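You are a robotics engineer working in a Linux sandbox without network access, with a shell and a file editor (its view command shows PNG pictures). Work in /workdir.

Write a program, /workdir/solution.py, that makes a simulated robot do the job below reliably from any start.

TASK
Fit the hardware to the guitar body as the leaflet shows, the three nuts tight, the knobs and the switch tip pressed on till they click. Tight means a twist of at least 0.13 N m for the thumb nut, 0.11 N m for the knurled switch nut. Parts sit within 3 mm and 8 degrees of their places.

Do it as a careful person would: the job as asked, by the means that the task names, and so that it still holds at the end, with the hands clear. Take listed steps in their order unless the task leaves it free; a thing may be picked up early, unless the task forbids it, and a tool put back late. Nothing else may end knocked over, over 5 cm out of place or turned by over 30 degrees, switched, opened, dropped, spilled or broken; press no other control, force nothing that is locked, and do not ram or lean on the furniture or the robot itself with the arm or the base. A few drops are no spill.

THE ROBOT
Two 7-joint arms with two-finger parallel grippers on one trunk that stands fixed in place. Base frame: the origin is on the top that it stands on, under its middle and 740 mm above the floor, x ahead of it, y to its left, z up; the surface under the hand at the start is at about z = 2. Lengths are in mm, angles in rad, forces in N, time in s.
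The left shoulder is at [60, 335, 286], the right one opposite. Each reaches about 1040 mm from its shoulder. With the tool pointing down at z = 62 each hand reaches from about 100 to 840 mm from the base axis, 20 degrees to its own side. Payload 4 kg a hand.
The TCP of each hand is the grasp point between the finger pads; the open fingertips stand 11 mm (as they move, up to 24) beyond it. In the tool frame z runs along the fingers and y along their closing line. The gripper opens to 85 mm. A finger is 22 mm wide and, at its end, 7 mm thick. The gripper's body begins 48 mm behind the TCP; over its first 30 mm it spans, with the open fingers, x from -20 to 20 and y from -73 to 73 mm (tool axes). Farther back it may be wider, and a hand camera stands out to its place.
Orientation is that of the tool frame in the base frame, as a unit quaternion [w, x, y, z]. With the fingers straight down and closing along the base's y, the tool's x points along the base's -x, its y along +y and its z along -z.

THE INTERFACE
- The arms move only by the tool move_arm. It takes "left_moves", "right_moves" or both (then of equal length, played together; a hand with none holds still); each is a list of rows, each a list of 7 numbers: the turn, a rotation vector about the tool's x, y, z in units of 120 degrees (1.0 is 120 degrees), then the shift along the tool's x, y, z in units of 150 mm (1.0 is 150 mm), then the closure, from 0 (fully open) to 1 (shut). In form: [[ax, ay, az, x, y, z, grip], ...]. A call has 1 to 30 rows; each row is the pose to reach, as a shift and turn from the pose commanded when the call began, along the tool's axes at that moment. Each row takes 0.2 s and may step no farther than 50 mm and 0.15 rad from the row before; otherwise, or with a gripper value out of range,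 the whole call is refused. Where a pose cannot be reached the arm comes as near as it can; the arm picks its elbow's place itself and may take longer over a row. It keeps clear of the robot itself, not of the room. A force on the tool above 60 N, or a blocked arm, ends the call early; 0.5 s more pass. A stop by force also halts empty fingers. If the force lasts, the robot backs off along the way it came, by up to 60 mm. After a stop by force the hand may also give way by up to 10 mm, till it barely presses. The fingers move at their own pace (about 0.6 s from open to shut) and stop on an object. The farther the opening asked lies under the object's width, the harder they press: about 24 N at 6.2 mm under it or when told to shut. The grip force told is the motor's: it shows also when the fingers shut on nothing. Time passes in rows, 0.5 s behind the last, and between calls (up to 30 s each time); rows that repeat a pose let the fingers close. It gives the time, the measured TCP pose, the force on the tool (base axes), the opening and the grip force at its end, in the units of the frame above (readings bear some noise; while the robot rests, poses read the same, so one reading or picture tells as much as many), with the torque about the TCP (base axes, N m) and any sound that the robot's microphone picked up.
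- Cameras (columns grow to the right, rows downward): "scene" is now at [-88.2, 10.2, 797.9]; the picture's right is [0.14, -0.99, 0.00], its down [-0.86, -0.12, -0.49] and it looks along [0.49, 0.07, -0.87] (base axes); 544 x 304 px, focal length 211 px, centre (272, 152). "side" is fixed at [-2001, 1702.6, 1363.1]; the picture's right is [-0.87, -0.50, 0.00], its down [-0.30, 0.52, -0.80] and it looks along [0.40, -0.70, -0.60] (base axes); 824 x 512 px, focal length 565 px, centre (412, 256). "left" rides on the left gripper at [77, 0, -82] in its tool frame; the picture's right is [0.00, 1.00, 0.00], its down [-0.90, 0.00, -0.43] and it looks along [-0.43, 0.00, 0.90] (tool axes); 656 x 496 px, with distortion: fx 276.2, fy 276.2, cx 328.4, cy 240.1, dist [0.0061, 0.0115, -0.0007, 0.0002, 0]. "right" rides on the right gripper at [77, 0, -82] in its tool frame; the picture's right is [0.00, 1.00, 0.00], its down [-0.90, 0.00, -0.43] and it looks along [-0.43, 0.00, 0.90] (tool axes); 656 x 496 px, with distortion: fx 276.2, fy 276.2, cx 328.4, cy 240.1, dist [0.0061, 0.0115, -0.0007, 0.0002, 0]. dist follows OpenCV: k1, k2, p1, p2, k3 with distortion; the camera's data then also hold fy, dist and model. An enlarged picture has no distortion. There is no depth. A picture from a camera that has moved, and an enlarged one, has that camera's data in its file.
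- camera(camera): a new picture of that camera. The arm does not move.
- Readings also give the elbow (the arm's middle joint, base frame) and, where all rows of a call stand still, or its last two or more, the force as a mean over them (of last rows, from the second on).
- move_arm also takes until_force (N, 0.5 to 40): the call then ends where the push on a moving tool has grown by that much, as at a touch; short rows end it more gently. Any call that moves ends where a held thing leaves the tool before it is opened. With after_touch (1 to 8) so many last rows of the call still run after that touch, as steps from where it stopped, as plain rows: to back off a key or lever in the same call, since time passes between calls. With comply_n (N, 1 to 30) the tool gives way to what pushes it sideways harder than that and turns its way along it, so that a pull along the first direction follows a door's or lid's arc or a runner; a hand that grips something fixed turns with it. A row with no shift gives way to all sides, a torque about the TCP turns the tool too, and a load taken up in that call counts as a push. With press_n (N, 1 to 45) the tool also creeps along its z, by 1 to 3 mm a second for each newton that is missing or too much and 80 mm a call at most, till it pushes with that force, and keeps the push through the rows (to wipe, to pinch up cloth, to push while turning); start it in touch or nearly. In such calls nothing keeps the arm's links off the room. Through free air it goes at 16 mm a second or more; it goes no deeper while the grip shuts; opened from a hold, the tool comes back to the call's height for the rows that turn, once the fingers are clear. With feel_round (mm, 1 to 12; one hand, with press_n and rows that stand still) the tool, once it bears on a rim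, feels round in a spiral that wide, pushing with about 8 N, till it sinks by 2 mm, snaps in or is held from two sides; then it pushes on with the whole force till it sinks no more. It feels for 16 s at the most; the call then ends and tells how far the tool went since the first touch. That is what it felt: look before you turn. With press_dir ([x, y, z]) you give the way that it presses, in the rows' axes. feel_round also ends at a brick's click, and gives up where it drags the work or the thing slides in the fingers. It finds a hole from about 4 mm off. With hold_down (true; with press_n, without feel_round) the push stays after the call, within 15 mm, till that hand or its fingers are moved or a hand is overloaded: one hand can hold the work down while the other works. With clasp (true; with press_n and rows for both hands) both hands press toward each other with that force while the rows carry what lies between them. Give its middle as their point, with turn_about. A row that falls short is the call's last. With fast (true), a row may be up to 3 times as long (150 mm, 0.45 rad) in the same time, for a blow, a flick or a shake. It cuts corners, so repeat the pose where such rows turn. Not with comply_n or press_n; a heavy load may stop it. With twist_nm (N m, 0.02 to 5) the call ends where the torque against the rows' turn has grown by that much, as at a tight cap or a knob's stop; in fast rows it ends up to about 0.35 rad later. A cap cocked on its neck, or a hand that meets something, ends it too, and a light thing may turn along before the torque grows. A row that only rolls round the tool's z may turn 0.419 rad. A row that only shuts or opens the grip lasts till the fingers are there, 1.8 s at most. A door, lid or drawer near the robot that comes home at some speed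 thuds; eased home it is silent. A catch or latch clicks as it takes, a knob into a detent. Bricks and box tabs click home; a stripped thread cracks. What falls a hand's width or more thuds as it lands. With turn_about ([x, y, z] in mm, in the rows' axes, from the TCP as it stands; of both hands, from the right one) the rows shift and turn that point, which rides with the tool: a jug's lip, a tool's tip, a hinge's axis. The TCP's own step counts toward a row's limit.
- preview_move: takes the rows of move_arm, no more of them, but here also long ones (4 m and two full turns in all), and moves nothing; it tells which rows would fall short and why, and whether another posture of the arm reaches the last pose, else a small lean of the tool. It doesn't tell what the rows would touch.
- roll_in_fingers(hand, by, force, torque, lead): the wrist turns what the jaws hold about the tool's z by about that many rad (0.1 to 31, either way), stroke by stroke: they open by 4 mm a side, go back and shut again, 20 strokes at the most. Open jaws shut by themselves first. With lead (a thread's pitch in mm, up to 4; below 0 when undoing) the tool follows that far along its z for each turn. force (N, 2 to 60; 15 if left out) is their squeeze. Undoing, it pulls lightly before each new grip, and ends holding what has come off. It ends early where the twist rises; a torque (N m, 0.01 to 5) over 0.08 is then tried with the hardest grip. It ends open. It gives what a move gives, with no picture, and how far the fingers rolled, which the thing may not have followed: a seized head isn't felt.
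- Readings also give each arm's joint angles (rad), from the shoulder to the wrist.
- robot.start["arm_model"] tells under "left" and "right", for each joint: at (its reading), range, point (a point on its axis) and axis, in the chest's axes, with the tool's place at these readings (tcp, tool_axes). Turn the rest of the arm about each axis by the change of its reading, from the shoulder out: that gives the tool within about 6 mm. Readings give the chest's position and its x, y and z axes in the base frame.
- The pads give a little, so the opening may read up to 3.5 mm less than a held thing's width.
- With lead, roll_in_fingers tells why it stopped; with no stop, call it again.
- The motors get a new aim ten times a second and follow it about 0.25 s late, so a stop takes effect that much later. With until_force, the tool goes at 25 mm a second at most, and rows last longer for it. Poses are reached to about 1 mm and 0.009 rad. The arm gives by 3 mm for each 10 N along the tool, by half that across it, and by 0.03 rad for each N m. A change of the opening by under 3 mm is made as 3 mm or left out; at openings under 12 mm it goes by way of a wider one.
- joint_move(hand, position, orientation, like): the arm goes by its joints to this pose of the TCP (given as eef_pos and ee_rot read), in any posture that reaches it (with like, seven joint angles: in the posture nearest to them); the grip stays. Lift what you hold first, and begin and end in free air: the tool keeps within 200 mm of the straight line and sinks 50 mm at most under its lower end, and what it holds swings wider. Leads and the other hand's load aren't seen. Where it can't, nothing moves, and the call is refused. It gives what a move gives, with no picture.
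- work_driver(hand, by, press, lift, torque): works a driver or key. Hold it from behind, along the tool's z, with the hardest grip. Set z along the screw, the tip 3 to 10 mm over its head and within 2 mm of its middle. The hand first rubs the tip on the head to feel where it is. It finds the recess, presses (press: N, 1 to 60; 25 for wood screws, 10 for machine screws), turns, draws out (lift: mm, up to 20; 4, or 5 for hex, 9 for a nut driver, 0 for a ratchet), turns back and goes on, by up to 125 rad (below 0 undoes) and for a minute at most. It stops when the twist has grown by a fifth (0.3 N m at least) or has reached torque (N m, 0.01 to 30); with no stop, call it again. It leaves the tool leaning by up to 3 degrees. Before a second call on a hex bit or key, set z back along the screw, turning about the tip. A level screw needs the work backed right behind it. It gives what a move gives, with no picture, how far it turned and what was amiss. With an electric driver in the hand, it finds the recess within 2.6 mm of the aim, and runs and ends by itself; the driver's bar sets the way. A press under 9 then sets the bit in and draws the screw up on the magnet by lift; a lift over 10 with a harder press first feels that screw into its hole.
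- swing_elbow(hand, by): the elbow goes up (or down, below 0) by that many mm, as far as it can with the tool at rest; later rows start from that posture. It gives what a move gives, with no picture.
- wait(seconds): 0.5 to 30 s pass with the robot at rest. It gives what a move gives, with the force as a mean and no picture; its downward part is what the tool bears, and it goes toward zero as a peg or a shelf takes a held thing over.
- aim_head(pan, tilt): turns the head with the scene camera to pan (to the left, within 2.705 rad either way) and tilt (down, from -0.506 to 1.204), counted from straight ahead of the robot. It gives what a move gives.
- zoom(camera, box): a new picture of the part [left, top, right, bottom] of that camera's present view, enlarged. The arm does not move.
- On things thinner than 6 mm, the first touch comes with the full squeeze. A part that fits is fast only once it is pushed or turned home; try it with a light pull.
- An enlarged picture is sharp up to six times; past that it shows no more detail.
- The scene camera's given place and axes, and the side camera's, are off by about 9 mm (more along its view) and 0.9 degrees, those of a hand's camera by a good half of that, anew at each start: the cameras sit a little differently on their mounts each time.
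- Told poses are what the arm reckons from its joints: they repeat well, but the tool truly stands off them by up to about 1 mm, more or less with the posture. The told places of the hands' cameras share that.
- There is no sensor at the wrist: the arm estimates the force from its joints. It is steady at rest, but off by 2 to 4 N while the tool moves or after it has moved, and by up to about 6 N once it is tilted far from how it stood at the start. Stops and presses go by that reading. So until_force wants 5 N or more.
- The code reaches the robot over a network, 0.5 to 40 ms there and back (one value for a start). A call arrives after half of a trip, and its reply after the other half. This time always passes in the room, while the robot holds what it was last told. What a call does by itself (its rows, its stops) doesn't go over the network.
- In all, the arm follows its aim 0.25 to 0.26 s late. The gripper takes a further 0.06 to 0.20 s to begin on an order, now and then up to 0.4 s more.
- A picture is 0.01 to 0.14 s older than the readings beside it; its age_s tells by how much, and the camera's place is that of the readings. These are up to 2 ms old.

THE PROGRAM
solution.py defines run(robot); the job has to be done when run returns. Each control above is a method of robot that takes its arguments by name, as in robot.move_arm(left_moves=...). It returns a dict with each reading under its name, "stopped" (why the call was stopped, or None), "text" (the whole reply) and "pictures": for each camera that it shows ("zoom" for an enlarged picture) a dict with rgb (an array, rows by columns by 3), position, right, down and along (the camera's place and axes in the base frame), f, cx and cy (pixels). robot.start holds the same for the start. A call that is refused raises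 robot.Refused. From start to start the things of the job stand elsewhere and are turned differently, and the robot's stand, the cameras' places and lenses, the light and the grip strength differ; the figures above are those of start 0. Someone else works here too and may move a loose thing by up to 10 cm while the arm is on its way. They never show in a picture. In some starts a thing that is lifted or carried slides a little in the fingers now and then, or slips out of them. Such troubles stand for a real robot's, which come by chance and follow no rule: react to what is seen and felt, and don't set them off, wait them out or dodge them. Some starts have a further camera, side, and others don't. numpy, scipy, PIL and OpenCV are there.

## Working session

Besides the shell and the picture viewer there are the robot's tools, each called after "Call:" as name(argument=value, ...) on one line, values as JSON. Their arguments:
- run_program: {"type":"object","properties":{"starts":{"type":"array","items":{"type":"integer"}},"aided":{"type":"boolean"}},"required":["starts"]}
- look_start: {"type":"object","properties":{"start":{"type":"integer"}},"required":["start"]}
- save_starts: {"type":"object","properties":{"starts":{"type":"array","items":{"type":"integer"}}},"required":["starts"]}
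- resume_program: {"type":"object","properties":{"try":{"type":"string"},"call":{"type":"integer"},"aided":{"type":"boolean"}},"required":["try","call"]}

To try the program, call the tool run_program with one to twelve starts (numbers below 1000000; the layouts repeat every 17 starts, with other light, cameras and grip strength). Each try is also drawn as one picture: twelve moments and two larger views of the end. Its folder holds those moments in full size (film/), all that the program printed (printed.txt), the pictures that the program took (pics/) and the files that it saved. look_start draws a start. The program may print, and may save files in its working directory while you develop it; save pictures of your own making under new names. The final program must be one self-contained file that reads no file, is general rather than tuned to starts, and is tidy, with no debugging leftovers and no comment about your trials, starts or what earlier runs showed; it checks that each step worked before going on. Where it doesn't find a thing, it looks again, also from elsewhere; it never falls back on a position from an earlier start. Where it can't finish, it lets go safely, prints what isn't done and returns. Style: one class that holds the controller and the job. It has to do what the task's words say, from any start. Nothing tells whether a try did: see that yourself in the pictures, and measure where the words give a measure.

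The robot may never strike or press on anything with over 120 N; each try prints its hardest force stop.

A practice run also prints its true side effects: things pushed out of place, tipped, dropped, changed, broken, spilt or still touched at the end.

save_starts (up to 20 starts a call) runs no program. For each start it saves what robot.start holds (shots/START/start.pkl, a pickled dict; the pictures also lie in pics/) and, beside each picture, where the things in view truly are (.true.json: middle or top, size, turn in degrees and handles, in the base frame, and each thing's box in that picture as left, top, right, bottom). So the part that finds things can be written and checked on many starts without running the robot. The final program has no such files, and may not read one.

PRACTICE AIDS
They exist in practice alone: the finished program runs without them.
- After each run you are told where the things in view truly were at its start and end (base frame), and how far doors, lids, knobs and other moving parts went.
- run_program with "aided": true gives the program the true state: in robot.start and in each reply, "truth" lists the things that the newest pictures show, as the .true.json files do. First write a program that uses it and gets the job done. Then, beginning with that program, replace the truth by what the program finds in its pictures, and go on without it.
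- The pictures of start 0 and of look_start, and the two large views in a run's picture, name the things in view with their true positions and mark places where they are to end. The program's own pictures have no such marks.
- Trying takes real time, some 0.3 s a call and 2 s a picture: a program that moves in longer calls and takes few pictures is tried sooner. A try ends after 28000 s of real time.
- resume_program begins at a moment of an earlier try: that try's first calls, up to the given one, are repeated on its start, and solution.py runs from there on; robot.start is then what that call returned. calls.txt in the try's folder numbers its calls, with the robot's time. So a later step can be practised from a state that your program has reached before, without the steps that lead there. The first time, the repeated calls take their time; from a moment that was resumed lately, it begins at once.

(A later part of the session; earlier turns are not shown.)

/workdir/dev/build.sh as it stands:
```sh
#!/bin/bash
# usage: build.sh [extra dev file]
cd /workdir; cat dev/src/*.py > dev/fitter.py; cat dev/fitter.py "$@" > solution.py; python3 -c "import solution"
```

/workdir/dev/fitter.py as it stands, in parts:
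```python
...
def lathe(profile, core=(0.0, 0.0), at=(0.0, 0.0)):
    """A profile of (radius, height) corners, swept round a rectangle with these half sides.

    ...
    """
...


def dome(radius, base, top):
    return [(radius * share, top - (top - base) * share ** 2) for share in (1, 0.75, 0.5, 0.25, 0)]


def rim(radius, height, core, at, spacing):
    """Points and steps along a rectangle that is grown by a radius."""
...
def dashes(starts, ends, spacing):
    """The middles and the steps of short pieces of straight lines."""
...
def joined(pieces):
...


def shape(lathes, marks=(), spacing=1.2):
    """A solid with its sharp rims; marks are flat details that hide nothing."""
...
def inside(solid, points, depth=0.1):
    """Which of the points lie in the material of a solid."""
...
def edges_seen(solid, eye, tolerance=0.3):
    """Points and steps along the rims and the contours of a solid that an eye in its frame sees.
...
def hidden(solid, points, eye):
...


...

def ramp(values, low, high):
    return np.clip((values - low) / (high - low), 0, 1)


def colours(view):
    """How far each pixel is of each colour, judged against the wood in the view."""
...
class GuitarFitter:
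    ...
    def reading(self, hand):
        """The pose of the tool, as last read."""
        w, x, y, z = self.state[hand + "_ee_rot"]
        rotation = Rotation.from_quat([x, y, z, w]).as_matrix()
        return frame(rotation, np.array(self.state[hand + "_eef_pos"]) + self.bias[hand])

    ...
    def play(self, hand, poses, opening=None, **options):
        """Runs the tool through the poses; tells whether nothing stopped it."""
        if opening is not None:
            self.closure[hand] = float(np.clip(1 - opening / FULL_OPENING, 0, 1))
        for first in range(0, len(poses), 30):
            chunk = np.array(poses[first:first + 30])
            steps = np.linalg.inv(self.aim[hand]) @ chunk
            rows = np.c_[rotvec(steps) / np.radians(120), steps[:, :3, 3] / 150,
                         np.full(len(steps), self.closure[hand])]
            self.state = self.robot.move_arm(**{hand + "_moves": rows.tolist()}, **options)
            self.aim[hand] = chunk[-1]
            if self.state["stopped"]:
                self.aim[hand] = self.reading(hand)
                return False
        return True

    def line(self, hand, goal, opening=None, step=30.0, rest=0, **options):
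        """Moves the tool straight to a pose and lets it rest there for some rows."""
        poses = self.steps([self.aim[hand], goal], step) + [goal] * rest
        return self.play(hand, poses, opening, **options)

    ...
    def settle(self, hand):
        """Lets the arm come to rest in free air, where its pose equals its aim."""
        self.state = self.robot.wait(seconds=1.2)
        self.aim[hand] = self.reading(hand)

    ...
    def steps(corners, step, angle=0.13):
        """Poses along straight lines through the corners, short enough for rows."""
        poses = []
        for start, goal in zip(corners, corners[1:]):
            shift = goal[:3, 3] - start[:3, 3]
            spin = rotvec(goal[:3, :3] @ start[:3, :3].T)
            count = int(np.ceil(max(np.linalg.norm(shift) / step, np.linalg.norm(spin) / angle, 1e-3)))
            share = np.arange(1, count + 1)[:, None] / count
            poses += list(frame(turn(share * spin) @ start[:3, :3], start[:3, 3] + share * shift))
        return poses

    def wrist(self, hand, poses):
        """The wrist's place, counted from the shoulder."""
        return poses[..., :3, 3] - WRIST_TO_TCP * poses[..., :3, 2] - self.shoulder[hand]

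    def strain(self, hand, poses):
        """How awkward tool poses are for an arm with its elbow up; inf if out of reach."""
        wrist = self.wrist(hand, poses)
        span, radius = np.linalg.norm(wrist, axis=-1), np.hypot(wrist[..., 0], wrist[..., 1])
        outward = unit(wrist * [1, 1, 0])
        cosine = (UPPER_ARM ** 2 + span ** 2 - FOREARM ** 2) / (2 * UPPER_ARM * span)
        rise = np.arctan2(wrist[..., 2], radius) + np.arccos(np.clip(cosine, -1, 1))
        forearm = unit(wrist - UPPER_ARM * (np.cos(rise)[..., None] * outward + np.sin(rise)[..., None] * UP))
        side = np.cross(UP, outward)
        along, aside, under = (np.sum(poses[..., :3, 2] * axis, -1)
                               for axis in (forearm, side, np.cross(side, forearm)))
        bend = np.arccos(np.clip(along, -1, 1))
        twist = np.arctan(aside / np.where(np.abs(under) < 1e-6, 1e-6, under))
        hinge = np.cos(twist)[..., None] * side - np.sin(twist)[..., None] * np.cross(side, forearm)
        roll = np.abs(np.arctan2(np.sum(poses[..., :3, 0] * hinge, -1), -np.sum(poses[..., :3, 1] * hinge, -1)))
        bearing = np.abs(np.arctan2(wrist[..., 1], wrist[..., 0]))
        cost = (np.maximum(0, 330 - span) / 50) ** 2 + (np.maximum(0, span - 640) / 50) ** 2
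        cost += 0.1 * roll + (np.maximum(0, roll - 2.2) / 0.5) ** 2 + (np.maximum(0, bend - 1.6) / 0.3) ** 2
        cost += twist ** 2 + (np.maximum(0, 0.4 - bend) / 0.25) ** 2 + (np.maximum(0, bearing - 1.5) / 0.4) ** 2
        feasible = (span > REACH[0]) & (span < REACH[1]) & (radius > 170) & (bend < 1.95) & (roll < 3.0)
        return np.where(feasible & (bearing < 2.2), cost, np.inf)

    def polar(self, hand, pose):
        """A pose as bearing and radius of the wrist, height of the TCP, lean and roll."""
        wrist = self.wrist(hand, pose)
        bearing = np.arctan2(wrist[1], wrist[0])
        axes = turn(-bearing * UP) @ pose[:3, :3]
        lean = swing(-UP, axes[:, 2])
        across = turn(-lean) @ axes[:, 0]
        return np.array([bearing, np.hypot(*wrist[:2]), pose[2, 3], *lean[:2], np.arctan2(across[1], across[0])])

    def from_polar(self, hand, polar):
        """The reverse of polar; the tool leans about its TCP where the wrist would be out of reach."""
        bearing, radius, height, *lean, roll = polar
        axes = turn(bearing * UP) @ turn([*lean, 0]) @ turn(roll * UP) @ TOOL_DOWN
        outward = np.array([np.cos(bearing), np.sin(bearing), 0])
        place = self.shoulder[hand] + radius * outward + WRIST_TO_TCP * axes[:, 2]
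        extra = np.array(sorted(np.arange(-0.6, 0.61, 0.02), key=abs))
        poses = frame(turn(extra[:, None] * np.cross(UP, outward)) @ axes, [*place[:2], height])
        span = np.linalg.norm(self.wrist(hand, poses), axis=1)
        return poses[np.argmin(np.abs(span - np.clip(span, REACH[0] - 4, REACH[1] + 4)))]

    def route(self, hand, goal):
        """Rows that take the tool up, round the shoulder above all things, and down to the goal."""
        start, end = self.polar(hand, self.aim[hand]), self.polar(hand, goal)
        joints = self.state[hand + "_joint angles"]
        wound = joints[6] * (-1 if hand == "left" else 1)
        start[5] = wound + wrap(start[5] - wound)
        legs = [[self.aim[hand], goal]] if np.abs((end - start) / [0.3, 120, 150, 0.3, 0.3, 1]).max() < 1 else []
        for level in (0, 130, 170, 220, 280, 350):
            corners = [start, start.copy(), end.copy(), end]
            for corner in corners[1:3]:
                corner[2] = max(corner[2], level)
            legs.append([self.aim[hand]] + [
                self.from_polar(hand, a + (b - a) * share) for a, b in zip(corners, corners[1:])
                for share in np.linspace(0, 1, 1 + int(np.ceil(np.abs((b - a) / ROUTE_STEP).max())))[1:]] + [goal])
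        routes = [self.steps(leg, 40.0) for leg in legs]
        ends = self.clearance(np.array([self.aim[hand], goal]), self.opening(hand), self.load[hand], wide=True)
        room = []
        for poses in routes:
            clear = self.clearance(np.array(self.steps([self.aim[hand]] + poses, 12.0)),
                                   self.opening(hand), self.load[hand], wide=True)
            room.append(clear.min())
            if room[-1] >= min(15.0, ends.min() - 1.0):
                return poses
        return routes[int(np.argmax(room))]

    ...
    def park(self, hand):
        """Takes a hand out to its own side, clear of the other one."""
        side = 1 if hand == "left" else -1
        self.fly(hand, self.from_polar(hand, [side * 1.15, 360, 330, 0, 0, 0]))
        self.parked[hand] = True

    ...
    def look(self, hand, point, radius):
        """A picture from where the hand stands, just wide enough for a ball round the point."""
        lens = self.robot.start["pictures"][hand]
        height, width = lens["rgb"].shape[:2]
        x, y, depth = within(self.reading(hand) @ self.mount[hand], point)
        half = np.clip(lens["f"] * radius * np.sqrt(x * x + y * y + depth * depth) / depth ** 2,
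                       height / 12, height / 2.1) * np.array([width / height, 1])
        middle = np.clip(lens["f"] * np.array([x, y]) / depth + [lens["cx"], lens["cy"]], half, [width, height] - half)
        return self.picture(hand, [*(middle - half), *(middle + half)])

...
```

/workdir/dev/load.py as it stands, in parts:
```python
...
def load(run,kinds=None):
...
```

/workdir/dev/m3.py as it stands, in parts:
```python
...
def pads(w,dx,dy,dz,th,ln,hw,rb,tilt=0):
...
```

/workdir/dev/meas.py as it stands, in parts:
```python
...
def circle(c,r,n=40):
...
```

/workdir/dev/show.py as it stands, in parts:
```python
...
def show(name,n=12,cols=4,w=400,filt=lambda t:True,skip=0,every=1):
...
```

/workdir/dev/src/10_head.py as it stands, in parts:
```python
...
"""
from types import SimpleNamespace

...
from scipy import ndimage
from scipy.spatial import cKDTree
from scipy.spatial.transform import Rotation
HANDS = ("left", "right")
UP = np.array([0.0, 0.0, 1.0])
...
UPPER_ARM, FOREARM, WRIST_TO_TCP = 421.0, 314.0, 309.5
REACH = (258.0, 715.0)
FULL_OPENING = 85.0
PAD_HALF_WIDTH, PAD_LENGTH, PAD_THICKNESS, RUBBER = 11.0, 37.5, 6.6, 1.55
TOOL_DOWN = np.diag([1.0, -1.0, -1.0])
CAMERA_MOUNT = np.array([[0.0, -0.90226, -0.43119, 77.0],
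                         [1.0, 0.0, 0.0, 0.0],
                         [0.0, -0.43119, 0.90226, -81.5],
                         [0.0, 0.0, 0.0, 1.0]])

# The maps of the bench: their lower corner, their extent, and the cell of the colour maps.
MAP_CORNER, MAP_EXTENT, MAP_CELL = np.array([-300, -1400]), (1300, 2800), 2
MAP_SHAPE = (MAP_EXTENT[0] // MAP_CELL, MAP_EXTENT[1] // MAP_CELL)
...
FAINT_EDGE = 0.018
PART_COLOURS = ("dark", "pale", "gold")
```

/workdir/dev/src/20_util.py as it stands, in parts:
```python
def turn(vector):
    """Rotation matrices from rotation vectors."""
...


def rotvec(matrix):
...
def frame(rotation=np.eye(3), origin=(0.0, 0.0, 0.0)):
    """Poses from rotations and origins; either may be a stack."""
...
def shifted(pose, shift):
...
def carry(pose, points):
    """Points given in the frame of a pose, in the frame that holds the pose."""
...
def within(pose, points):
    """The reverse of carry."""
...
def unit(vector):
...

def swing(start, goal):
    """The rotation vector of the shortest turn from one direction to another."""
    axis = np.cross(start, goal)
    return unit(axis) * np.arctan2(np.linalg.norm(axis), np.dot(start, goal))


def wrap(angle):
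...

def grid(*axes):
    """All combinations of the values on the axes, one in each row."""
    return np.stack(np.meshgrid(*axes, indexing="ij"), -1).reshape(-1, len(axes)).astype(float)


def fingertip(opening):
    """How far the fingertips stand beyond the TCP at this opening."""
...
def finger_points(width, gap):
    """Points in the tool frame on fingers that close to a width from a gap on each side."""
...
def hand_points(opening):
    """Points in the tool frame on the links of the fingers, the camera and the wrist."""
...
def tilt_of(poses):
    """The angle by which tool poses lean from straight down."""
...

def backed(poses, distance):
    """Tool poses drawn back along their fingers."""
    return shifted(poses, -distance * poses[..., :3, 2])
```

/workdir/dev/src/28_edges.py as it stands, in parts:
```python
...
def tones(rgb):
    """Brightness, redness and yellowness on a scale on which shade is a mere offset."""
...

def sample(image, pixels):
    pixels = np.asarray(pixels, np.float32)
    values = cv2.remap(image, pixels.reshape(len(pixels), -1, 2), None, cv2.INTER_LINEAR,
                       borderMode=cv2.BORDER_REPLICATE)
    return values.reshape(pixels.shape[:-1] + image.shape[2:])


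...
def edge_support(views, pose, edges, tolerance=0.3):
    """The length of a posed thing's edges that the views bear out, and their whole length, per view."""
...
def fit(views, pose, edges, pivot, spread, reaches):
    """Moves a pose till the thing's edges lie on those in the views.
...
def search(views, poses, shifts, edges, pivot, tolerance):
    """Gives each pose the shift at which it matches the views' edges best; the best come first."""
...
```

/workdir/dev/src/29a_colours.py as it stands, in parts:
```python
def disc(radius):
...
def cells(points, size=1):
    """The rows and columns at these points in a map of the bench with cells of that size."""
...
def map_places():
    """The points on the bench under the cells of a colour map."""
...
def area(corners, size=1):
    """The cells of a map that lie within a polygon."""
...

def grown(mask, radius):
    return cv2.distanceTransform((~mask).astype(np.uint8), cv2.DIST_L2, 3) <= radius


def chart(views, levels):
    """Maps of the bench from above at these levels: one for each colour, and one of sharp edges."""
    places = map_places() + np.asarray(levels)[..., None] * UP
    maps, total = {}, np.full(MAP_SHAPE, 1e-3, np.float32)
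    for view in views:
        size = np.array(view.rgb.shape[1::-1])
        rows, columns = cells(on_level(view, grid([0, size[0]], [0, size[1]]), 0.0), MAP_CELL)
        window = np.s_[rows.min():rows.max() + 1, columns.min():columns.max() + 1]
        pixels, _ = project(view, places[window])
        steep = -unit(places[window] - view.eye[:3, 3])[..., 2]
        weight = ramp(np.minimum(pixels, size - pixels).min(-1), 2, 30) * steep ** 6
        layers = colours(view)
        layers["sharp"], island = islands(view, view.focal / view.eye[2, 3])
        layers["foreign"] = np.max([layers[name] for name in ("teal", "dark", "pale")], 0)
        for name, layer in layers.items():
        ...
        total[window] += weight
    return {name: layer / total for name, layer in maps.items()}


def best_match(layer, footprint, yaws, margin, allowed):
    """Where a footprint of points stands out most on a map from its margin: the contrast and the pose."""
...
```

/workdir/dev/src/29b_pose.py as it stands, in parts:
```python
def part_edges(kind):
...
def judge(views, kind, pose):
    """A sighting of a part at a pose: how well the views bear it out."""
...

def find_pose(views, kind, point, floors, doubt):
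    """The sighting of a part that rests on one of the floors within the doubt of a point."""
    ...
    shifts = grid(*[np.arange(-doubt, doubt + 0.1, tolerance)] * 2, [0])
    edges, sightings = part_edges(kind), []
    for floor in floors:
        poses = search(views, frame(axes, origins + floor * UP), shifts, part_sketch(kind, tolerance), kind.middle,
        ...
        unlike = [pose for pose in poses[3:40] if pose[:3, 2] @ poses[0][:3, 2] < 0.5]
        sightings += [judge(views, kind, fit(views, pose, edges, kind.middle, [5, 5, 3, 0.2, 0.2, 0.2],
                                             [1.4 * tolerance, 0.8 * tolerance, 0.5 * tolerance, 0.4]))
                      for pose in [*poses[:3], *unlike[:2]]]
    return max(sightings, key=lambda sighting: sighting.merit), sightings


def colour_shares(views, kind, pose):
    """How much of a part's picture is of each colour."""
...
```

View /workdir/pics/a.png

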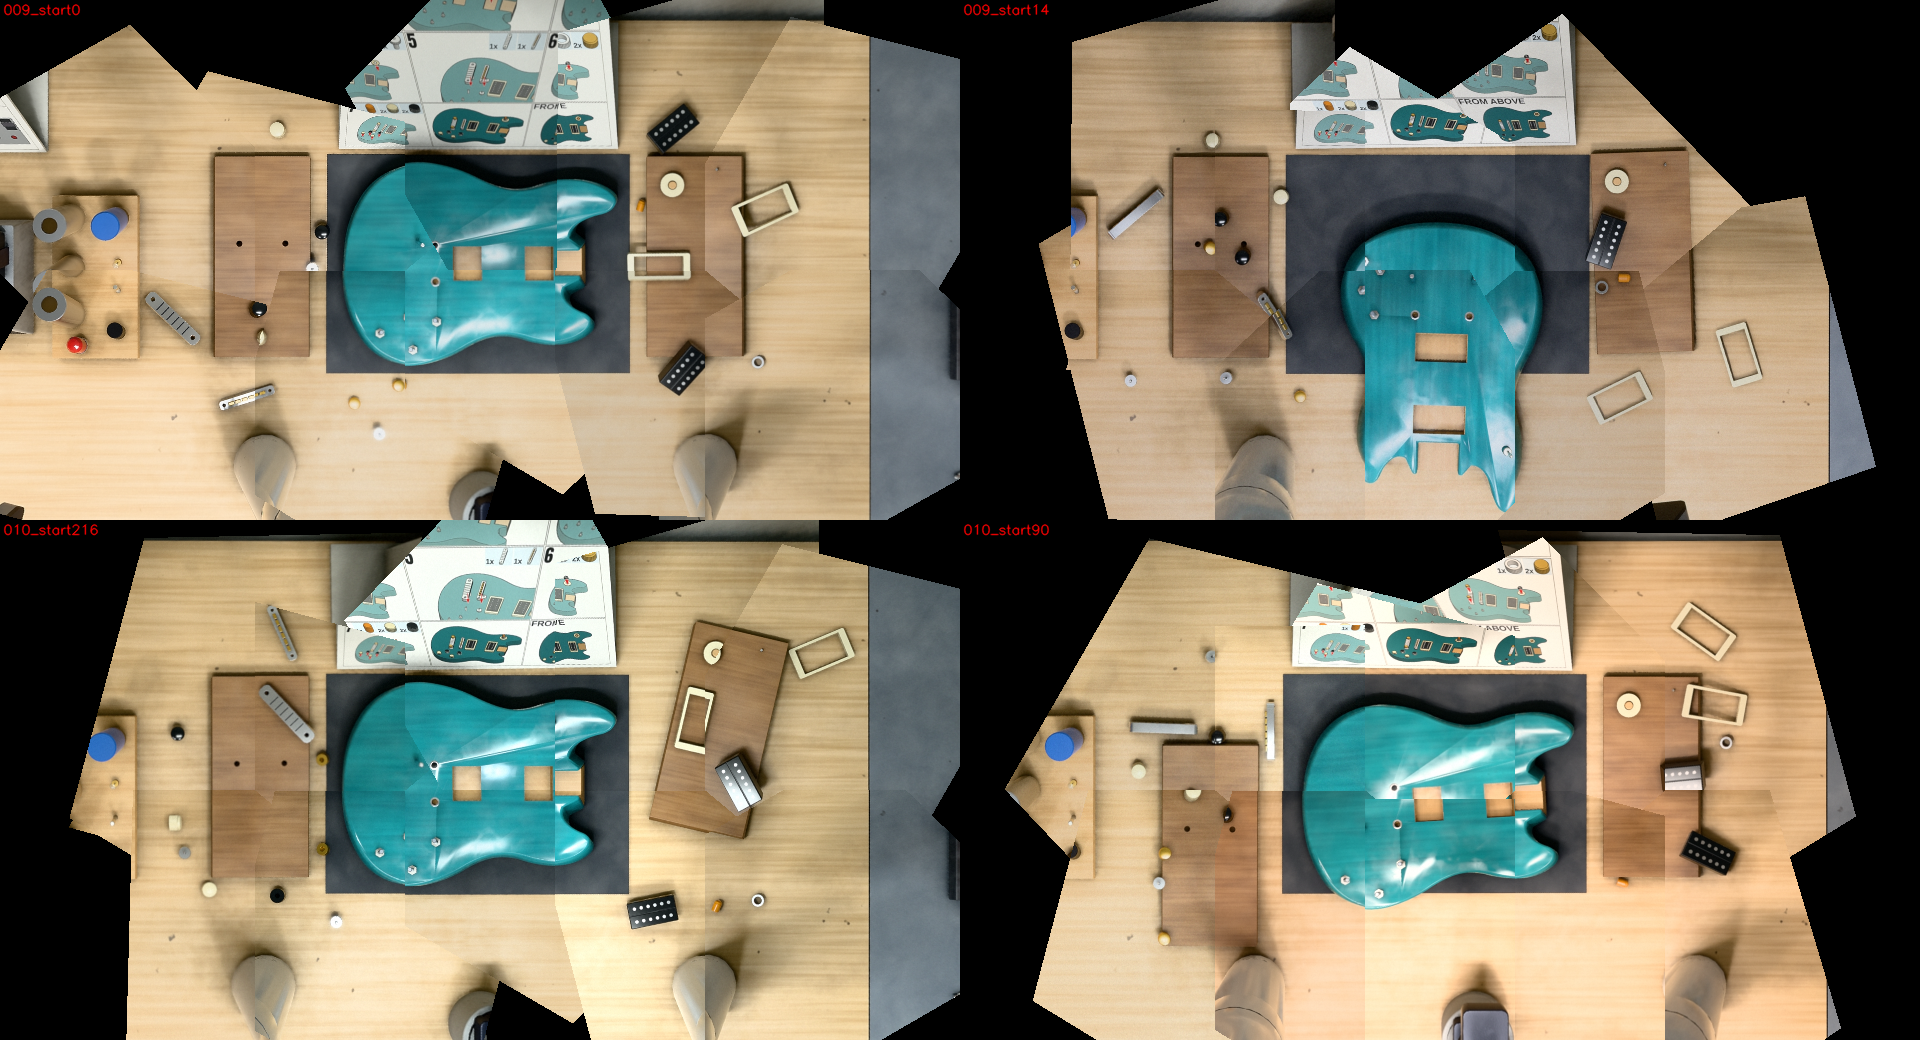

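```bash
cd /workdir/dev/src; python3 - <<'E'
import re
s=open('24_shapes.py').read()
s=s.replace('''def dome(radius, base, top):
    return [(radius * share, top - (top - base) * share ** 2) for share in (1, 0.75, 0.5, 0.25, 0)]


''','')
open('24_shapes.py','w').write(s)
s=open('20_util.py').read()
s=s.replace('''def backed(poses, distance):
    """Tool poses drawn back along their fingers."""
    return shifted(poses, -distance * poses[..., :3, 2])
''','''def way_out(poses):
    """The steepest way up that lies in the plane of the pads."""
    return unit(UP - poses[..., 2:3, 1] * poses[..., :3, 1])
''')
s=s.replace('''def swing(start, goal):
    """The rotation vector of the shortest turn from one direction to another."""
    axis = np.cross(start, goal)
    return unit(axis) * np.arctan2(np.linalg.norm(axis), np.dot(start, goal))
''','''def angle_between(one, other):
    return np.arctan2(np.linalg.norm(np.cross(one, other), axis=-1), np.sum(one * other, -1))


def swing(start, goal):
    """The rotation vector of the shortest turn from one direction to another."""
    return unit(np.cross(start, goal) + [1e-9, 0, 0]) * angle_between(start, goal)[..., None]
''')
open('20_util.py','w').write(s)
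E
cat > 26_parts.py <<'E'
def faces(axis, width, low, high):
    """Every way to grip a pair of faces that lie a width apart along an axis.

    Low and high are the corners of the patch midway between the faces that the pads should cover.
    The grips are poses of the tool in the part's frame, each with a cost for how poorly it holds.
    """
    closing, low, high = np.eye(3)[axis], np.array(low, float), np.array(high, float)
    patch = grid(*(np.linspace(start, end, 9 if end > start else 1) for start, end in zip(low, high)))
    span, tip = np.min((high - low)[high > low]), fingertip(width)
    along = -UP if axis < 2 else np.eye(3)[0]
    sign, angle, aside, depth = grid([1] if axis < 2 else [1, -1], np.radians(np.arange(-180, 180, 10)),
                                     [0, -4, 4, -7.5, 7.5], np.arange(-7, 14.1, 1.0 if span < 10 else 1.5)).T
    axes = turn(angle[:, None] * closing) @ np.stack(
        np.broadcast_arrays(sign[:, None] * np.cross(closing, along), sign[:, None] * closing, along), -1)
    origins = (low + high) / 2 - aside[:, None] * axes[:, :, 0] - (tip - depth)[:, None] * axes[:, :, 2]
    x, _, z = np.moveaxis((patch - origins[:, None]) @ axes, -1, 0)
    share = ramp(np.minimum(PAD_HALF_WIDTH - np.abs(x), tip - z), -0.5, 1.5).mean(1)
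    cost = 2 * (1 - share) + 0.7 * np.maximum(0, min(6, span) - share * span) + 0.06 * np.abs(aside)
    cost += 0.04 * np.abs(depth - span / 2 - 1.5)
    keep = share * span >= min(2.8, 0.8 * span)
    return SimpleNamespace(axis=axis, width=width, grips=frame(axes, origins)[keep], cost=cost[keep])


def kind(name, colour, count, size, lathes, marks=(), *, holds, lean):
    """A kind of part. Its frame lies in the middle of its underside, with y along its long side.

    Holds are the faces by which it is gripped; lean is the angle from which it still settles upright.
    """
    solid = shape(lathes, marks, spacing=0.9 + max(size) / 80)
    cell = 1.0 if max(size) < 40 else 2.0
    axes = [np.linspace(low + 0.15, low + side - 0.15, int(side / cell) + 1)
            for low, side in zip((-size[0] / 2, -size[1] / 2, 0), size)]
    cloud = grid(*axes)
    filled = inside(solid, cloud, 0).reshape([len(axis) for axis in axes])
    skin = cloud[(filled & ~ndimage.binary_erosion(filled)).ravel()]
    is_round = size[0] == size[1]
    spins = frame(turn(np.arange(0, 2 * np.pi - 0.01, np.pi / 12 if is_round else np.pi)[:, None] * UP))
    return SimpleNamespace(name=name, colour=colour, count=count, size=np.array(size, float), solid=solid, skin=skin,
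                           hull=skin[ConvexHull(skin).vertices], cell=cell, round=is_round, spins=spins,
                           middle=size[2] / 2 * UP, radius=max(size) / 2, holds=holds, lean=lean, sketches={})


def girth(width, low, high):
    return faces(1, width, (0, 0, low), (0, 0, high))


def ends(height, radius):
    return faces(2, height, (-radius, -radius, height / 2), (radius, radius, height / 2))


def flanks(width, height):
    return faces(0, width, (0, -8, 0), (0, 8, height))


STRINGS = np.arange(6) - 2.5
KNOB = [lathe([(3.2, 12), (3.2, 1), (4.2, 0), (10.9, 0), (10.9, 12.5), (10.5, 15.7), (7.2, 18)])]
KNOB_HOLDS = [girth(21.8, 0, 13), ends(18, 6)]
HUMBUCKER = kind("humbucker", "dark", 2, (38, 70, 26), [lathe([(1, 0), (1, 23.6)], (17.9, 33.9))],
                 [lathe([(2.5, 26)], at=at) for at in grid([-9.4, 9.4], 10 * STRINGS)],
                 holds=[flanks(38, 23.6), faces(1, 70, (-8, 0, 0), (8, 0, 23.6)), ends(26, 9)], lean=0.5)
PICKUP_RING = kind("pickup ring", "pale", 2, (47, 90, 8),
                   [lathe([(3.1, 0), (3.1, 8)], (20.4, 41.9)), lathe([(0.2, 8), (0.2, 0)], (19.35, 35.35))],
                   holds=[flanks(47, 8)], lean=0.5)
SWITCH_RING = kind("switch ring", "pale", 1, (34, 34, 2), [lathe([(6.7, 2), (6.7, 0), (17, 0), (17, 2)])],
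                   holds=[girth(34, 0, 2)], lean=0.5)
POST = kind("bridge post", "pale", 2, (18, 18, 32),
            [lathe([(4, 0), (4, 16), (8.9, 16), (8.5, 21.6), (2, 21.6), (2, 31)])],
            holds=[girth(17.6, 16, 21.6), ends(32, 2)], lean=0.02)
TAILPIECE = kind("tailpiece", "pale", 1, (20, 102, 14),
                 [lathe([(7, 0), (7, 14)], (3, 44)), *(lathe([(3.4, 14), (3.4, 0)], at=(0, y)) for y in (-41, 41))],
                 [lathe([(0.1, 14.1)], (8, 0.65), (0, y)) for y in 10.4 * STRINGS],
                 holds=[flanks(20, 14), ends(14, 9)], lean=0.75)
BRIDGE = kind("bridge", "pale", 1, (14, 88, 15),
              [lathe([(5, 0), (5, 11)], (2, 39)), *(lathe([(2.4, 11), (2.4, 0)], at=(0, y)) for y in (-37, 37)),
               *(lathe([(0.4, 11), (0.4, 15)], (1.6, 3.6), (0, y)) for y in 10.4 * STRINGS)],
              holds=[flanks(14, 11), faces(2, 15, (-2, -8, 7.5), (2, 8, 7.5))], lean=0.7)
SWITCH_NUT = kind("knurled switch nut", "pale", 1, (19, 19, 8),
                  [lathe([(6.1, 7.8), (6.1, 0.8), (6.9, 0), (9.4, 0.3), (9.2, 7.5)])],
                  holds=[girth(18.6, 0, 7.8), ends(8, 8)], lean=0.65)
THUMB_NUT = kind("thumb nut", "gold", 2, (18, 18, 12),
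                 [lathe([(3.2, 9), (3.2, 0.7), (3.9, 0), (8.9, 0), (8.9, 9), (8.1, 10.6), (5.6, 12)])],
                 holds=[girth(17.8, 0, 9), ends(12, 5)], lean=0.55)
SWITCH_TIP = kind("switch tip", "gold", 1, (12, 12, 17),
                  [lathe([(2.3, 10), (2.3, 0.8), (3.1, 0), (5.7, 0), (5.7, 11.9), (5.1, 15), (2.3, 17)])],
                  holds=[girth(11.4, 0, 12), ends(17, 2)], lean=0.15)
CREAM_KNOB = kind("cream tone knob", "pale", 2, (22, 22, 18), KNOB, holds=KNOB_HOLDS, lean=0.35)
BLACK_KNOB = kind("black volume knob", "dark", 2, (22, 22, 18), KNOB, holds=KNOB_HOLDS, lean=0.35)
KINDS = (HUMBUCKER, PICKUP_RING, TAILPIECE, BRIDGE, SWITCH_RING, CREAM_KNOB, BLACK_KNOB, POST, SWITCH_NUT,
         THUMB_NUT, SWITCH_TIP)

# The body. Its frame lies on its top, in the middle of the rear cavity, with x toward the neck.
BODY_HEIGHT = 45.0
BODY_OUTLINE = np.array([
    (-190, 0), (-188, -42), (-179, -84), (-165, -117), (-140, -137), (-107, -149), (-80, -151), (-44, -144),
    (7, -120), (49, -109), (85, -115), (118, -122), (160, -119), (185, -105), (191, -90), (184, -75), (160, -65),
    (159, -47), (173, -31), (173, 31), (169, 45), (179, 67), (214, 79), (224, 97), (213, 117), (172, 127),
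    (127, 126), (76, 115), (34, 122), (-11, 144), (-74, 154), (-110, 149), (-146, 127), (-171, 96), (-187, 54)])
BODY_OUTLINE = np.c_[BODY_OUTLINE, np.zeros(len(BODY_OUTLINE))]
CAVITIES, BUSHINGS, STUDS, SWITCH = [(0, 0), (98, 0)], [(-44, -37), (-44, 37)], [(-90, -41), (-90, 41)], [(136, 92)]
OUTER_POTS, INNER_POTS = [(-74, -130), (-140, -108)], [(-42, -92), (-102, -86)]
SOCKETS = [(solid, frame(origin=[x, y, 0])) for solid, spots in (
    (shape([], [lathe([(0.2, 0)], (19.4, 35.4))], 2.0), CAVITIES),
    (shape([], [lathe([(4.1, 0)]), lathe([(6.5, 0)])]), BUSHINGS),
    (shape([lathe([(2.95, 1), (2.95, 21)])]), STUDS),
    (shape([lathe([(6, 0), (6, 8.4), (2, 8.4), (2, 25.5)])]), SWITCH),
    (shape([lathe([(3, 2), (3, 13.5)])]), OUTER_POTS + INNER_POTS)) for x, y in spots]


def places(kind, spots, seat, entry, drop=0.0, twist=0.0, clicks=False):
    """Places on the body, with the heights of a part's underside when it is home and when it first meets the place.

    Drop is how far above home it may be let go; twist is the torque that a nut is tightened with.
    """
    return [SimpleNamespace(kind=kind, home=frame(origin=[x, y, seat]), depth=entry - seat, drop=drop, twist=twist,
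                            clicks=clicks) for x, y in spots]


STEPS = [*places(HUMBUCKER, CAVITIES, -18, 0, drop=9),
         *places(PICKUP_RING, CAVITIES, 0, 8, drop=2.5),
         *places(SWITCH_RING, SWITCH, 0, 9, drop=5),
         *places(POST, BUSHINGS, -16, 0, drop=9),
         *places(TAILPIECE, [(-90, 0)], 0, 22, drop=5),
         *places(BRIDGE, [(-44, 0)], 6, 16, drop=4),
         *places(SWITCH_NUT, SWITCH, 2, 9, twist=0.17),
         *places(THUMB_NUT, STUDS, 14, 22, twist=0.19),
         *places(SWITCH_TIP, SWITCH, 16, 26, drop=3, clicks=True),
         *places(CREAM_KNOB, OUTER_POTS, 3, 14.5, drop=4, clicks=True),
         *places(BLACK_KNOB, INNER_POTS, 3, 14.5, drop=4, clicks=True)]

# The boards, and the leaflet with its frame in the middle of its front foot and x toward the wall.
BOARD_SIZE = np.array([300, 144, 18])
BOARD = shape([lathe([(1, 0), (1, BOARD_SIZE[2])], BOARD_SIZE[:2] / 2 - 1)], spacing=5)
PEG_SHOULDER, PEG_HEIGHT = 25.5, 36.0
LEAFLET_HALF_WIDTH, LEAFLET_HALF_DEPTH, LEAFLET_HEIGHT = 210, 95, 265
WALL_DISTANCE, WORK_HALF_WIDTH, CLUTTER_HEIGHT = 190, 505, 115


def pad_edges(opening):
    """The edges of the finger pads that a hand's camera sees, in the tool frame."""
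    half, tip = opening / 2 + 0.1, fingertip(opening)
    near, far, rear = PAD_HALF_WIDTH - 0.3, -PAD_HALF_WIDTH - 0.3, tip - PAD_LENGTH
    lines = np.array([[(near, half + PAD_THICKNESS, rear + 1), (near, half + PAD_THICKNESS, tip - 4)],
                      [(near, half + RUBBER, rear), (near, half + RUBBER, tip - 4)],
                      [(near, half + RUBBER, rear), (near, half + PAD_THICKNESS - 0.5, rear)],
                      [(far, half, rear), (far, half, tip - 5)],
                      [(far + 5, half, tip), (near - 5, half, tip)]])
    lines = np.vstack([lines, lines * [1, -1, 1]])
    return dashes(lines[:, 0], lines[:, 1], 1.0)


E
python3 - <<'E'
s=open('29a_colours.py').read()
r='''def ramp(values, low, high):
    return np.clip((values - low) / (high - low), 0, 1)


'''
s=s.replace(r,''); open('29a_colours.py','w').write(s)
s=open('20_util.py').read()
s=s.replace('def grid(*axes):',r+'def grid(*axes):'); open('20_util.py','w').write(s)
s=open('10_head.py').read()
s=s.replace('import cKDTree','import ConvexHull, cKDTree'); open('10_head.py','w').write(s)
E
cd ..; ./build.sh; python3 - <<'E'
import time;t=time.time()
from fitter import *
print(time.time()-t)
for k in KINDS: print(k.name,[len(h.grips) for h in k.holds],len(k.hull),len(k.skin))
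E
python3 -c "
import pickle;d=pickle.load(open('/workdir/shots/0/start.pkl','rb'));print(d.keys());print({k:(v.keys()) for k,v in d['pictures'].items()})"; head -30 ../runs/010_start18/calls.txt | cut -c1-200
```

```text
0.6829590797424316
humbucker [2388, 2388, 4896] 16 2472
pickup ring [2744] 16 1484
tailpiece [2196, 4896] 24 1896
bridge [2040, 3300] 20 1168
switch ring [2340] 64 1712
cream tone knob [2000, 4176] 96 1854
black volume knob [2000, 4176] 96 1854
bridge post [2520, 4680] 52 1058
knurled switch nut [2642, 4536] 48 768
thumb nut [2732, 3928] 52 1090
switch tip [1980, 4680] 48 790
dict_keys(['stopped', 'text', 't', 'left_eef_pos', 'left_ee_rot', 'left_force', 'left_moment', 'left_grip_width', 'left_grasp_force', 'left_joint angles', 'left_elbow', 'right_eef_pos', 'right_ee_rot', 'right_force', 'right_moment', 'right_grip_width', 'right_grasp_force', 'right_joint angles', 'right_elbow', 'chest position', 'chest axes', 'head pan, tilt', 'pictures', 'arm_model'])
{'scene': dict_keys(['position', 'right', 'down', 'along', 'f', 'cx', 'cy', 'age_s', 'rgb']), 'right': dict_keys(['position', 'right', 'down', 'along', 'f', 'cx', 'cy', 'fy', 'dist', 'model', 'age_s', 'rgb']), 'left': dict_keys(['position', 'right', 'down', 'along', 'f', 'cx', 'cy', 'fy', 'dist', 'model', 'age_s', 'rgb']), 'side': dict_keys(['position', 'right', 'down', 'along', 'f', 'cx', 'cy', 'age_s', 'rgb'])}
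1 3.0 s aim_head
2 3.0 s camera
3 9.7 s move_arm
4 11.8 s move_arm
5 18.2 s move_arm
6 18.2 s zoom
7 18.2 s zoom
8 18.3 s zoom
9 21.0 s move_arm
10 21.1 s zoom
11 22.6 s move_arm
12 27.4 s move_arm
13 32.2 s move_arm
14 32.2 s zoom
15 32.2 s zoom
16 32.2 s zoom
17 35.0 s move_arm
18 35.0 s zoom
19 36.7 s move_arm
20 41.7 s move_arm
21 48.4 s move_arm
22 52.1 s move_arm
23 52.1 s zoom
24 55.6 s move_arm
25 55.6 s zoom
26 59.3 s move_arm
27 59.4 s zoom
28 62.7 s move_arm
29 62.7 s zoom
30 69.5 s move_arm
```

```bash
cd /workdir/dev/src; python3 - <<'E'
s=open('10_head.py').read()
s+='''
# Travel: the longest steps of a route in polar terms, and the lines of sight, in the tool frame, that clear the fingers.
ROUTE_STEP = np.array([0.06, 38.0, 38.0, 0.09, 0.09, 0.12])
SIGHT_LINES = np.array([[toward, aside, 1.0] for toward in (-0.03, -0.22, -0.42) for aside in (-0.3, 0.0, 0.3)])

# Handling: the room kept under the fingers, their gaps beside a part (with what each costs), and the forces used.
FINGER_ROOM, HAND_ROOM = 0.8, 6.0
GRIP_GAPS, RELEASE_GAP = ((6.0, 0.0), (3.2, 1.2), (1.8, 3.0)), 3.5
TOUCH_FORCE, SEATING_FORCE, CLICK_FORCE = 8.0, 10.0, 32.0
ARM_GIVE = 0.3
THREAD_PITCH = 1.0
ATTEMPTS = 9


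'''
s=s.replace('PART_COLOURS = ("dark", "pale", "gold")\n\n\n\n','PART_COLOURS = ("dark", "pale", "gold")\n\n')
open('10_head.py','w').write(s)

s=open('28_edges.py').read()
s=s.replace('''def sample(image, pixels):''','''def view_of(shot):
    """A picture with its camera's data, prepared for measuring."""
    axes = Rotation.from_matrix(np.c_[shot["right"], shot["down"], shot["along"]]).as_matrix()
    shades = tones(shot["rgb"])
    return SimpleNamespace(rgb=shot["rgb"], tones=shades, soft=cv2.GaussianBlur(shades, (0, 0), 2), focal=shot["f"],
                           centre=np.array([shot["cx"], shot["cy"]]) - 0.5, eye=frame(axes, shot["position"]))


def sample(image, pixels):''')
open('28_edges.py','w').write(s)

s=open('29a_colours.py').read()
s=s.replace('''def grown(mask, radius):''','''def covered(points, margin):
    """The cells of a colour map that lie within a margin of some points."""
    mask = np.zeros(MAP_SHAPE, bool)
    mask[cells(points, MAP_CELL)] = True
    return grown(mask, margin / MAP_CELL)


def grown(mask, radius):''')
s=s.replace('''    return {name: layer / total for name, layer in maps.items()}''','''    return {"seen": total > 0.01, **{name: layer / total for name, layer in maps.items()}}''')
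open('29a_colours.py','w').write(s)

s=open('29b_pose.py').read()
s=s.replace('''def find_pose(views''','''def refit(views, kind, pose, spread, reaches):
    return judge(views, kind, fit(views, pose, part_edges(kind), kind.middle, spread, reaches))


def find_pose(views''')
s=s.replace('''    edges, sightings = part_edges(kind), []
''','''    reaches, sightings = [1.4 * tolerance, 0.8 * tolerance, 0.5 * tolerance, 0.4], []
''')
s=s.replace('''[judge(views, kind, fit(views, pose, edges, kind.middle, [5, 5, 3, 0.2, 0.2, 0.2],
                                             [1.4 * tolerance, 0.8 * tolerance, 0.5 * tolerance, 0.4]))
                      for pose in [*poses[:3], *unlike[:2]]]
    return max(sightings, key=lambda sighting: sighting.merit), sightings''','''[refit(views, kind, pose, [5, 5, 3, 0.2, 0.2, 0.2], reaches) for pose in [*poses[:3], *unlike[:2]]]
    return likeliest(sightings)''')
s=s.replace('''def refit(views''','''def likeliest(sightings):
    return max(sightings, key=lambda sighting: sighting.merit)


def refit(views''')
s=s.rstrip('\n')+'''


def body_edges(done, centre, radius):
    """The edges of the sockets and of the fitted parts within a radius of a point of the body."""
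    parts = [(step.kind.solid, step.home) for step in done]
    near = [(solid, place) for solid, place in SOCKETS + parts if np.hypot(*(place[:2, 3] - centre[:2])) < radius + 45]
    known = {}

    def edges(view, pose):
        if id(view) not in known:
            eye, pieces = within(pose, view.eye[:3, 3]), []
            for solid, place in near:
                points, steps = edges_seen(solid, within(place, eye))
                points = carry(place, points)
                keep = (points[:, 2] > -0.1) & (np.hypot(*(points - centre)[:, :2].T) < radius)
                for other, home in near:
                    if home is not place:
                        keep[keep] &= ~hidden(other, within(home, points[keep]), within(home, eye))
                pieces.append((points[keep], steps[keep]))
            known[id(view)] = joined(pieces)
        return known[id(view)]
    return edges


def board_edges(view, pose):
    return edges_seen(BOARD, within(pose, view.eye[:3, 3]))


def outline_points(corners):
    """Points 2 mm apart that fill an outline."""
    points = grid(*(np.arange(low, high, 2.0) for low, high in zip(corners.min(0)[:2], corners.max(0)[:2])), [0])
    return points[area(corners + [400, 0, 0])[cells(points + [400, 0, 0])]]


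def rests(kind, width, grips):
    """The best way to set a part down from each grip: its cost, and the tool's pose over the origin of a floor.

    Upright is best, even from a lean; else the part is laid on its side, a step toward standing it up.
    """
    wristward = -grips[:, :3, 2]
    flank = unit(wristward * [1, 1 if kind.round else 0, 0])
    points = np.vstack([finger_points(width, RELEASE_GAP), hand_points(width + 2 * RELEASE_GAP)])
    spare = np.where(points[:, 2] < -30, HAND_ROOM, FINGER_ROOM) + 0.3
    costs, poses = [], []
    for up, stage, limit in ((UP, 0, kind.lean), (flank, 9, 0.15), (-UP, 18, 0.15)):
        toward = swing(np.broadcast_to(up, wristward.shape), wristward)
        for share in (0, 0.5, 0.75, 1):
            lean = np.minimum(share * limit, np.linalg.norm(toward, axis=1))
            upward = (turn(unit(toward) * lean[:, None]) @ np.asarray(up)[..., None])[..., 0]
            parts = frame(turn(swing(upward, UP)))
            tools = parts @ grips
            lowest = (parts[:, 2, :3] @ kind.hull.T).min(1)
            drop = np.maximum(0, lowest - (tools[:, 2, :3] @ points.T - spare).min(1) - tools[:, 2, 3])
            cost = stage + 2 * (lean / limit) ** 2 + 0.3 * drop + tilt_of(tools) ** 2
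            costs.append(np.where(drop < 2 + 12 * kind.lean, cost, np.inf))
            poses.append(shifted(tools, (drop - lowest)[:, None] * UP))
    best = np.argmin(costs, 0), np.arange(len(grips))
    return np.array(costs)[best], np.array(poses)[best]


'''
open('29b_pose.py','w').write(s)
E
cat > 30_init.py <<'E'
class GuitarFitter:
    """The controller of the two arms and the job that they do.

    A step that goes wrong raises RuntimeError, and is then begun again from what the cameras show.
    """

    def __init__(self, robot):
        self.robot = robot
        self.state = robot.start
        self.random = np.random.default_rng(0)
        chest = np.array(robot.start["chest position"])
        axes = {hand: np.array(robot.start["arm_model"][hand]["point"]) for hand in HANDS}
        self.shoulder = {hand: chest + [*axes[hand][0, :2], axes[hand][1, 2]] for hand in HANDS}
        self.bias = {hand: np.zeros(3) for hand in HANDS}
        self.aim = {hand: self.reading(hand) for hand in HANDS}
        self.mount = dict.fromkeys(HANDS, CAMERA_MOUNT)
        self.closure = dict.fromkeys(HANDS, 0.0)
        self.held = dict.fromkeys(HANDS)
        self.parked = dict.fromkeys(HANDS, False)

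        self.places = map_places()
        self.body = self.leaflet = self.last_seen = None
        self.boards, self.loose, self.done, self.bumps = [], [], [], []
        self.work_area = self.marked = np.zeros(MAP_SHAPE, bool)
        self.clutter = np.select([self.places[..., 0] > 720, self.places[..., 0] > 450], [2000, 280], 120)
        self.setbacks = 0
        self.draw_heights()

E
cat > 40_arm.py <<'E'
    # ------------------------------------------------------------------ arms

    def reading(self, hand):
        """The pose of the tool, as last read."""
        w, x, y, z = self.state[hand + "_ee_rot"]
        rotation = Rotation.from_quat([x, y, z, w]).as_matrix()
        return frame(rotation, np.array(self.state[hand + "_eef_pos"]) + self.bias[hand])

    def opening(self, hand):
        return self.state[hand + "_grip_width"]

    def play(self, hand, poses, opening=None, **options):
        """Runs the tool through the poses; tells whether nothing stopped it."""
        if opening is not None:
            self.closure[hand] = float(np.clip(1 - opening / FULL_OPENING, 0, 1))
        for first in range(0, len(poses), 30):
            chunk = np.array(poses[first:first + 30])
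            steps = np.linalg.inv(self.aim[hand]) @ chunk
            rows = np.c_[rotvec(steps) / np.radians(120), steps[:, :3, 3] / 150,
                         np.full(len(steps), self.closure[hand])]
            self.state = self.robot.move_arm(**{hand + "_moves": rows.tolist()}, **options)
            self.aim[hand] = self.reading(hand) if self.state["stopped"] else chunk[-1]
            self.check_hold(hand)
            if self.state["stopped"]:
                return False
        return True

    def check_hold(self, hand):
        part = self.held[hand]
        if part and self.opening(hand) < part.width - 5:
            self.held[hand], self.last_seen = None, self.reading(hand)[:3, 3]
            raise RuntimeError("it slipped out of the fingers")

    def line(self, hand, goal, opening=None, step=20.0, rest=0, **options):
        """Moves the tool straight to a pose and lets it rest there for some rows."""
        poses = self.steps([self.aim[hand], goal], step) + [goal] * rest
        return self.play(hand, poses, opening, **options)

    def set_fingers(self, hand, opening):
        self.play(hand, [self.aim[hand]] * 2, opening)

    def settle(self, hand):
        """Lets the arm come to rest in free air, where its pose equals its aim."""
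        self.state = self.robot.wait(seconds=1.2)
        self.aim[hand] = self.reading(hand)

    @staticmethod
    def steps(corners, step, angle=0.13):
        """Poses along straight lines through the corners, short enough for rows."""
        poses = []
        for start, goal in zip(corners, corners[1:]):
            shift = goal[:3, 3] - start[:3, 3]
            spin = rotvec(goal[:3, :3] @ start[:3, :3].T)
            count = int(np.ceil(max(np.linalg.norm(shift) / step, np.linalg.norm(spin) / angle, 1e-3)))
            share = np.arange(1, count + 1)[:, None] / count
            poses += list(frame(turn(share * spin) @ start[:3, :3], start[:3, 3] + share * shift))
        return poses

    def wrist(self, hand, poses):
        """The wrist's place, counted from the shoulder."""
        return poses[..., :3, 3] - WRIST_TO_TCP * poses[..., :3, 2] - self.shoulder[hand]

    def strain(self, hand, poses):
        """How awkward tool poses are for an arm with its elbow up; inf if out of reach."""
        wrist = self.wrist(hand, poses)
        span, radius = np.linalg.norm(wrist, axis=-1), np.hypot(wrist[..., 0], wrist[..., 1])
        outward = unit(wrist * [1, 1, 0])
        cosine = (UPPER_ARM ** 2 + span ** 2 - FOREARM ** 2) / (2 * UPPER_ARM * span)
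        rise = np.arctan2(wrist[..., 2], radius) + np.arccos(np.clip(cosine, -1, 1))
        forearm = unit(wrist - UPPER_ARM * (np.cos(rise)[..., None] * outward + np.sin(rise)[..., None] * UP))
        side = np.cross(UP, outward)
        along, aside, under = (np.sum(poses[..., :3, 2] * axis, -1)
                               for axis in (forearm, side, np.cross(side, forearm)))
        bend = np.arccos(np.clip(along, -1, 1))
        twist = np.arctan(aside / np.where(np.abs(under) < 1e-6, 1e-6, under))
        hinge = np.cos(twist)[..., None] * side - np.sin(twist)[..., None] * np.cross(side, forearm)
        roll = np.abs(np.arctan2(np.sum(poses[..., :3, 0] * hinge, -1), -np.sum(poses[..., :3, 1] * hinge, -1)))
        bearing = np.abs(np.arctan2(wrist[..., 1], wrist[..., 0]))
        cost = (np.maximum(0, 330 - span) / 50) ** 2 + (np.maximum(0, span - 640) / 50) ** 2
        cost += 0.1 * roll + (np.maximum(0, roll - 2.2) / 0.5) ** 2 + (np.maximum(0, bend - 1.6) / 0.3) ** 2
        cost += twist ** 2 + (np.maximum(0, 0.4 - bend) / 0.25) ** 2 + (np.maximum(0, bearing - 1.5) / 0.4) ** 2
        feasible = (span > REACH[0]) & (span < REACH[1]) & (radius > 170) & (bend < 1.95) & (roll < 3.0)
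        return np.where(feasible & (bearing < 2.2), cost, np.inf)

    def polar(self, hand, pose):
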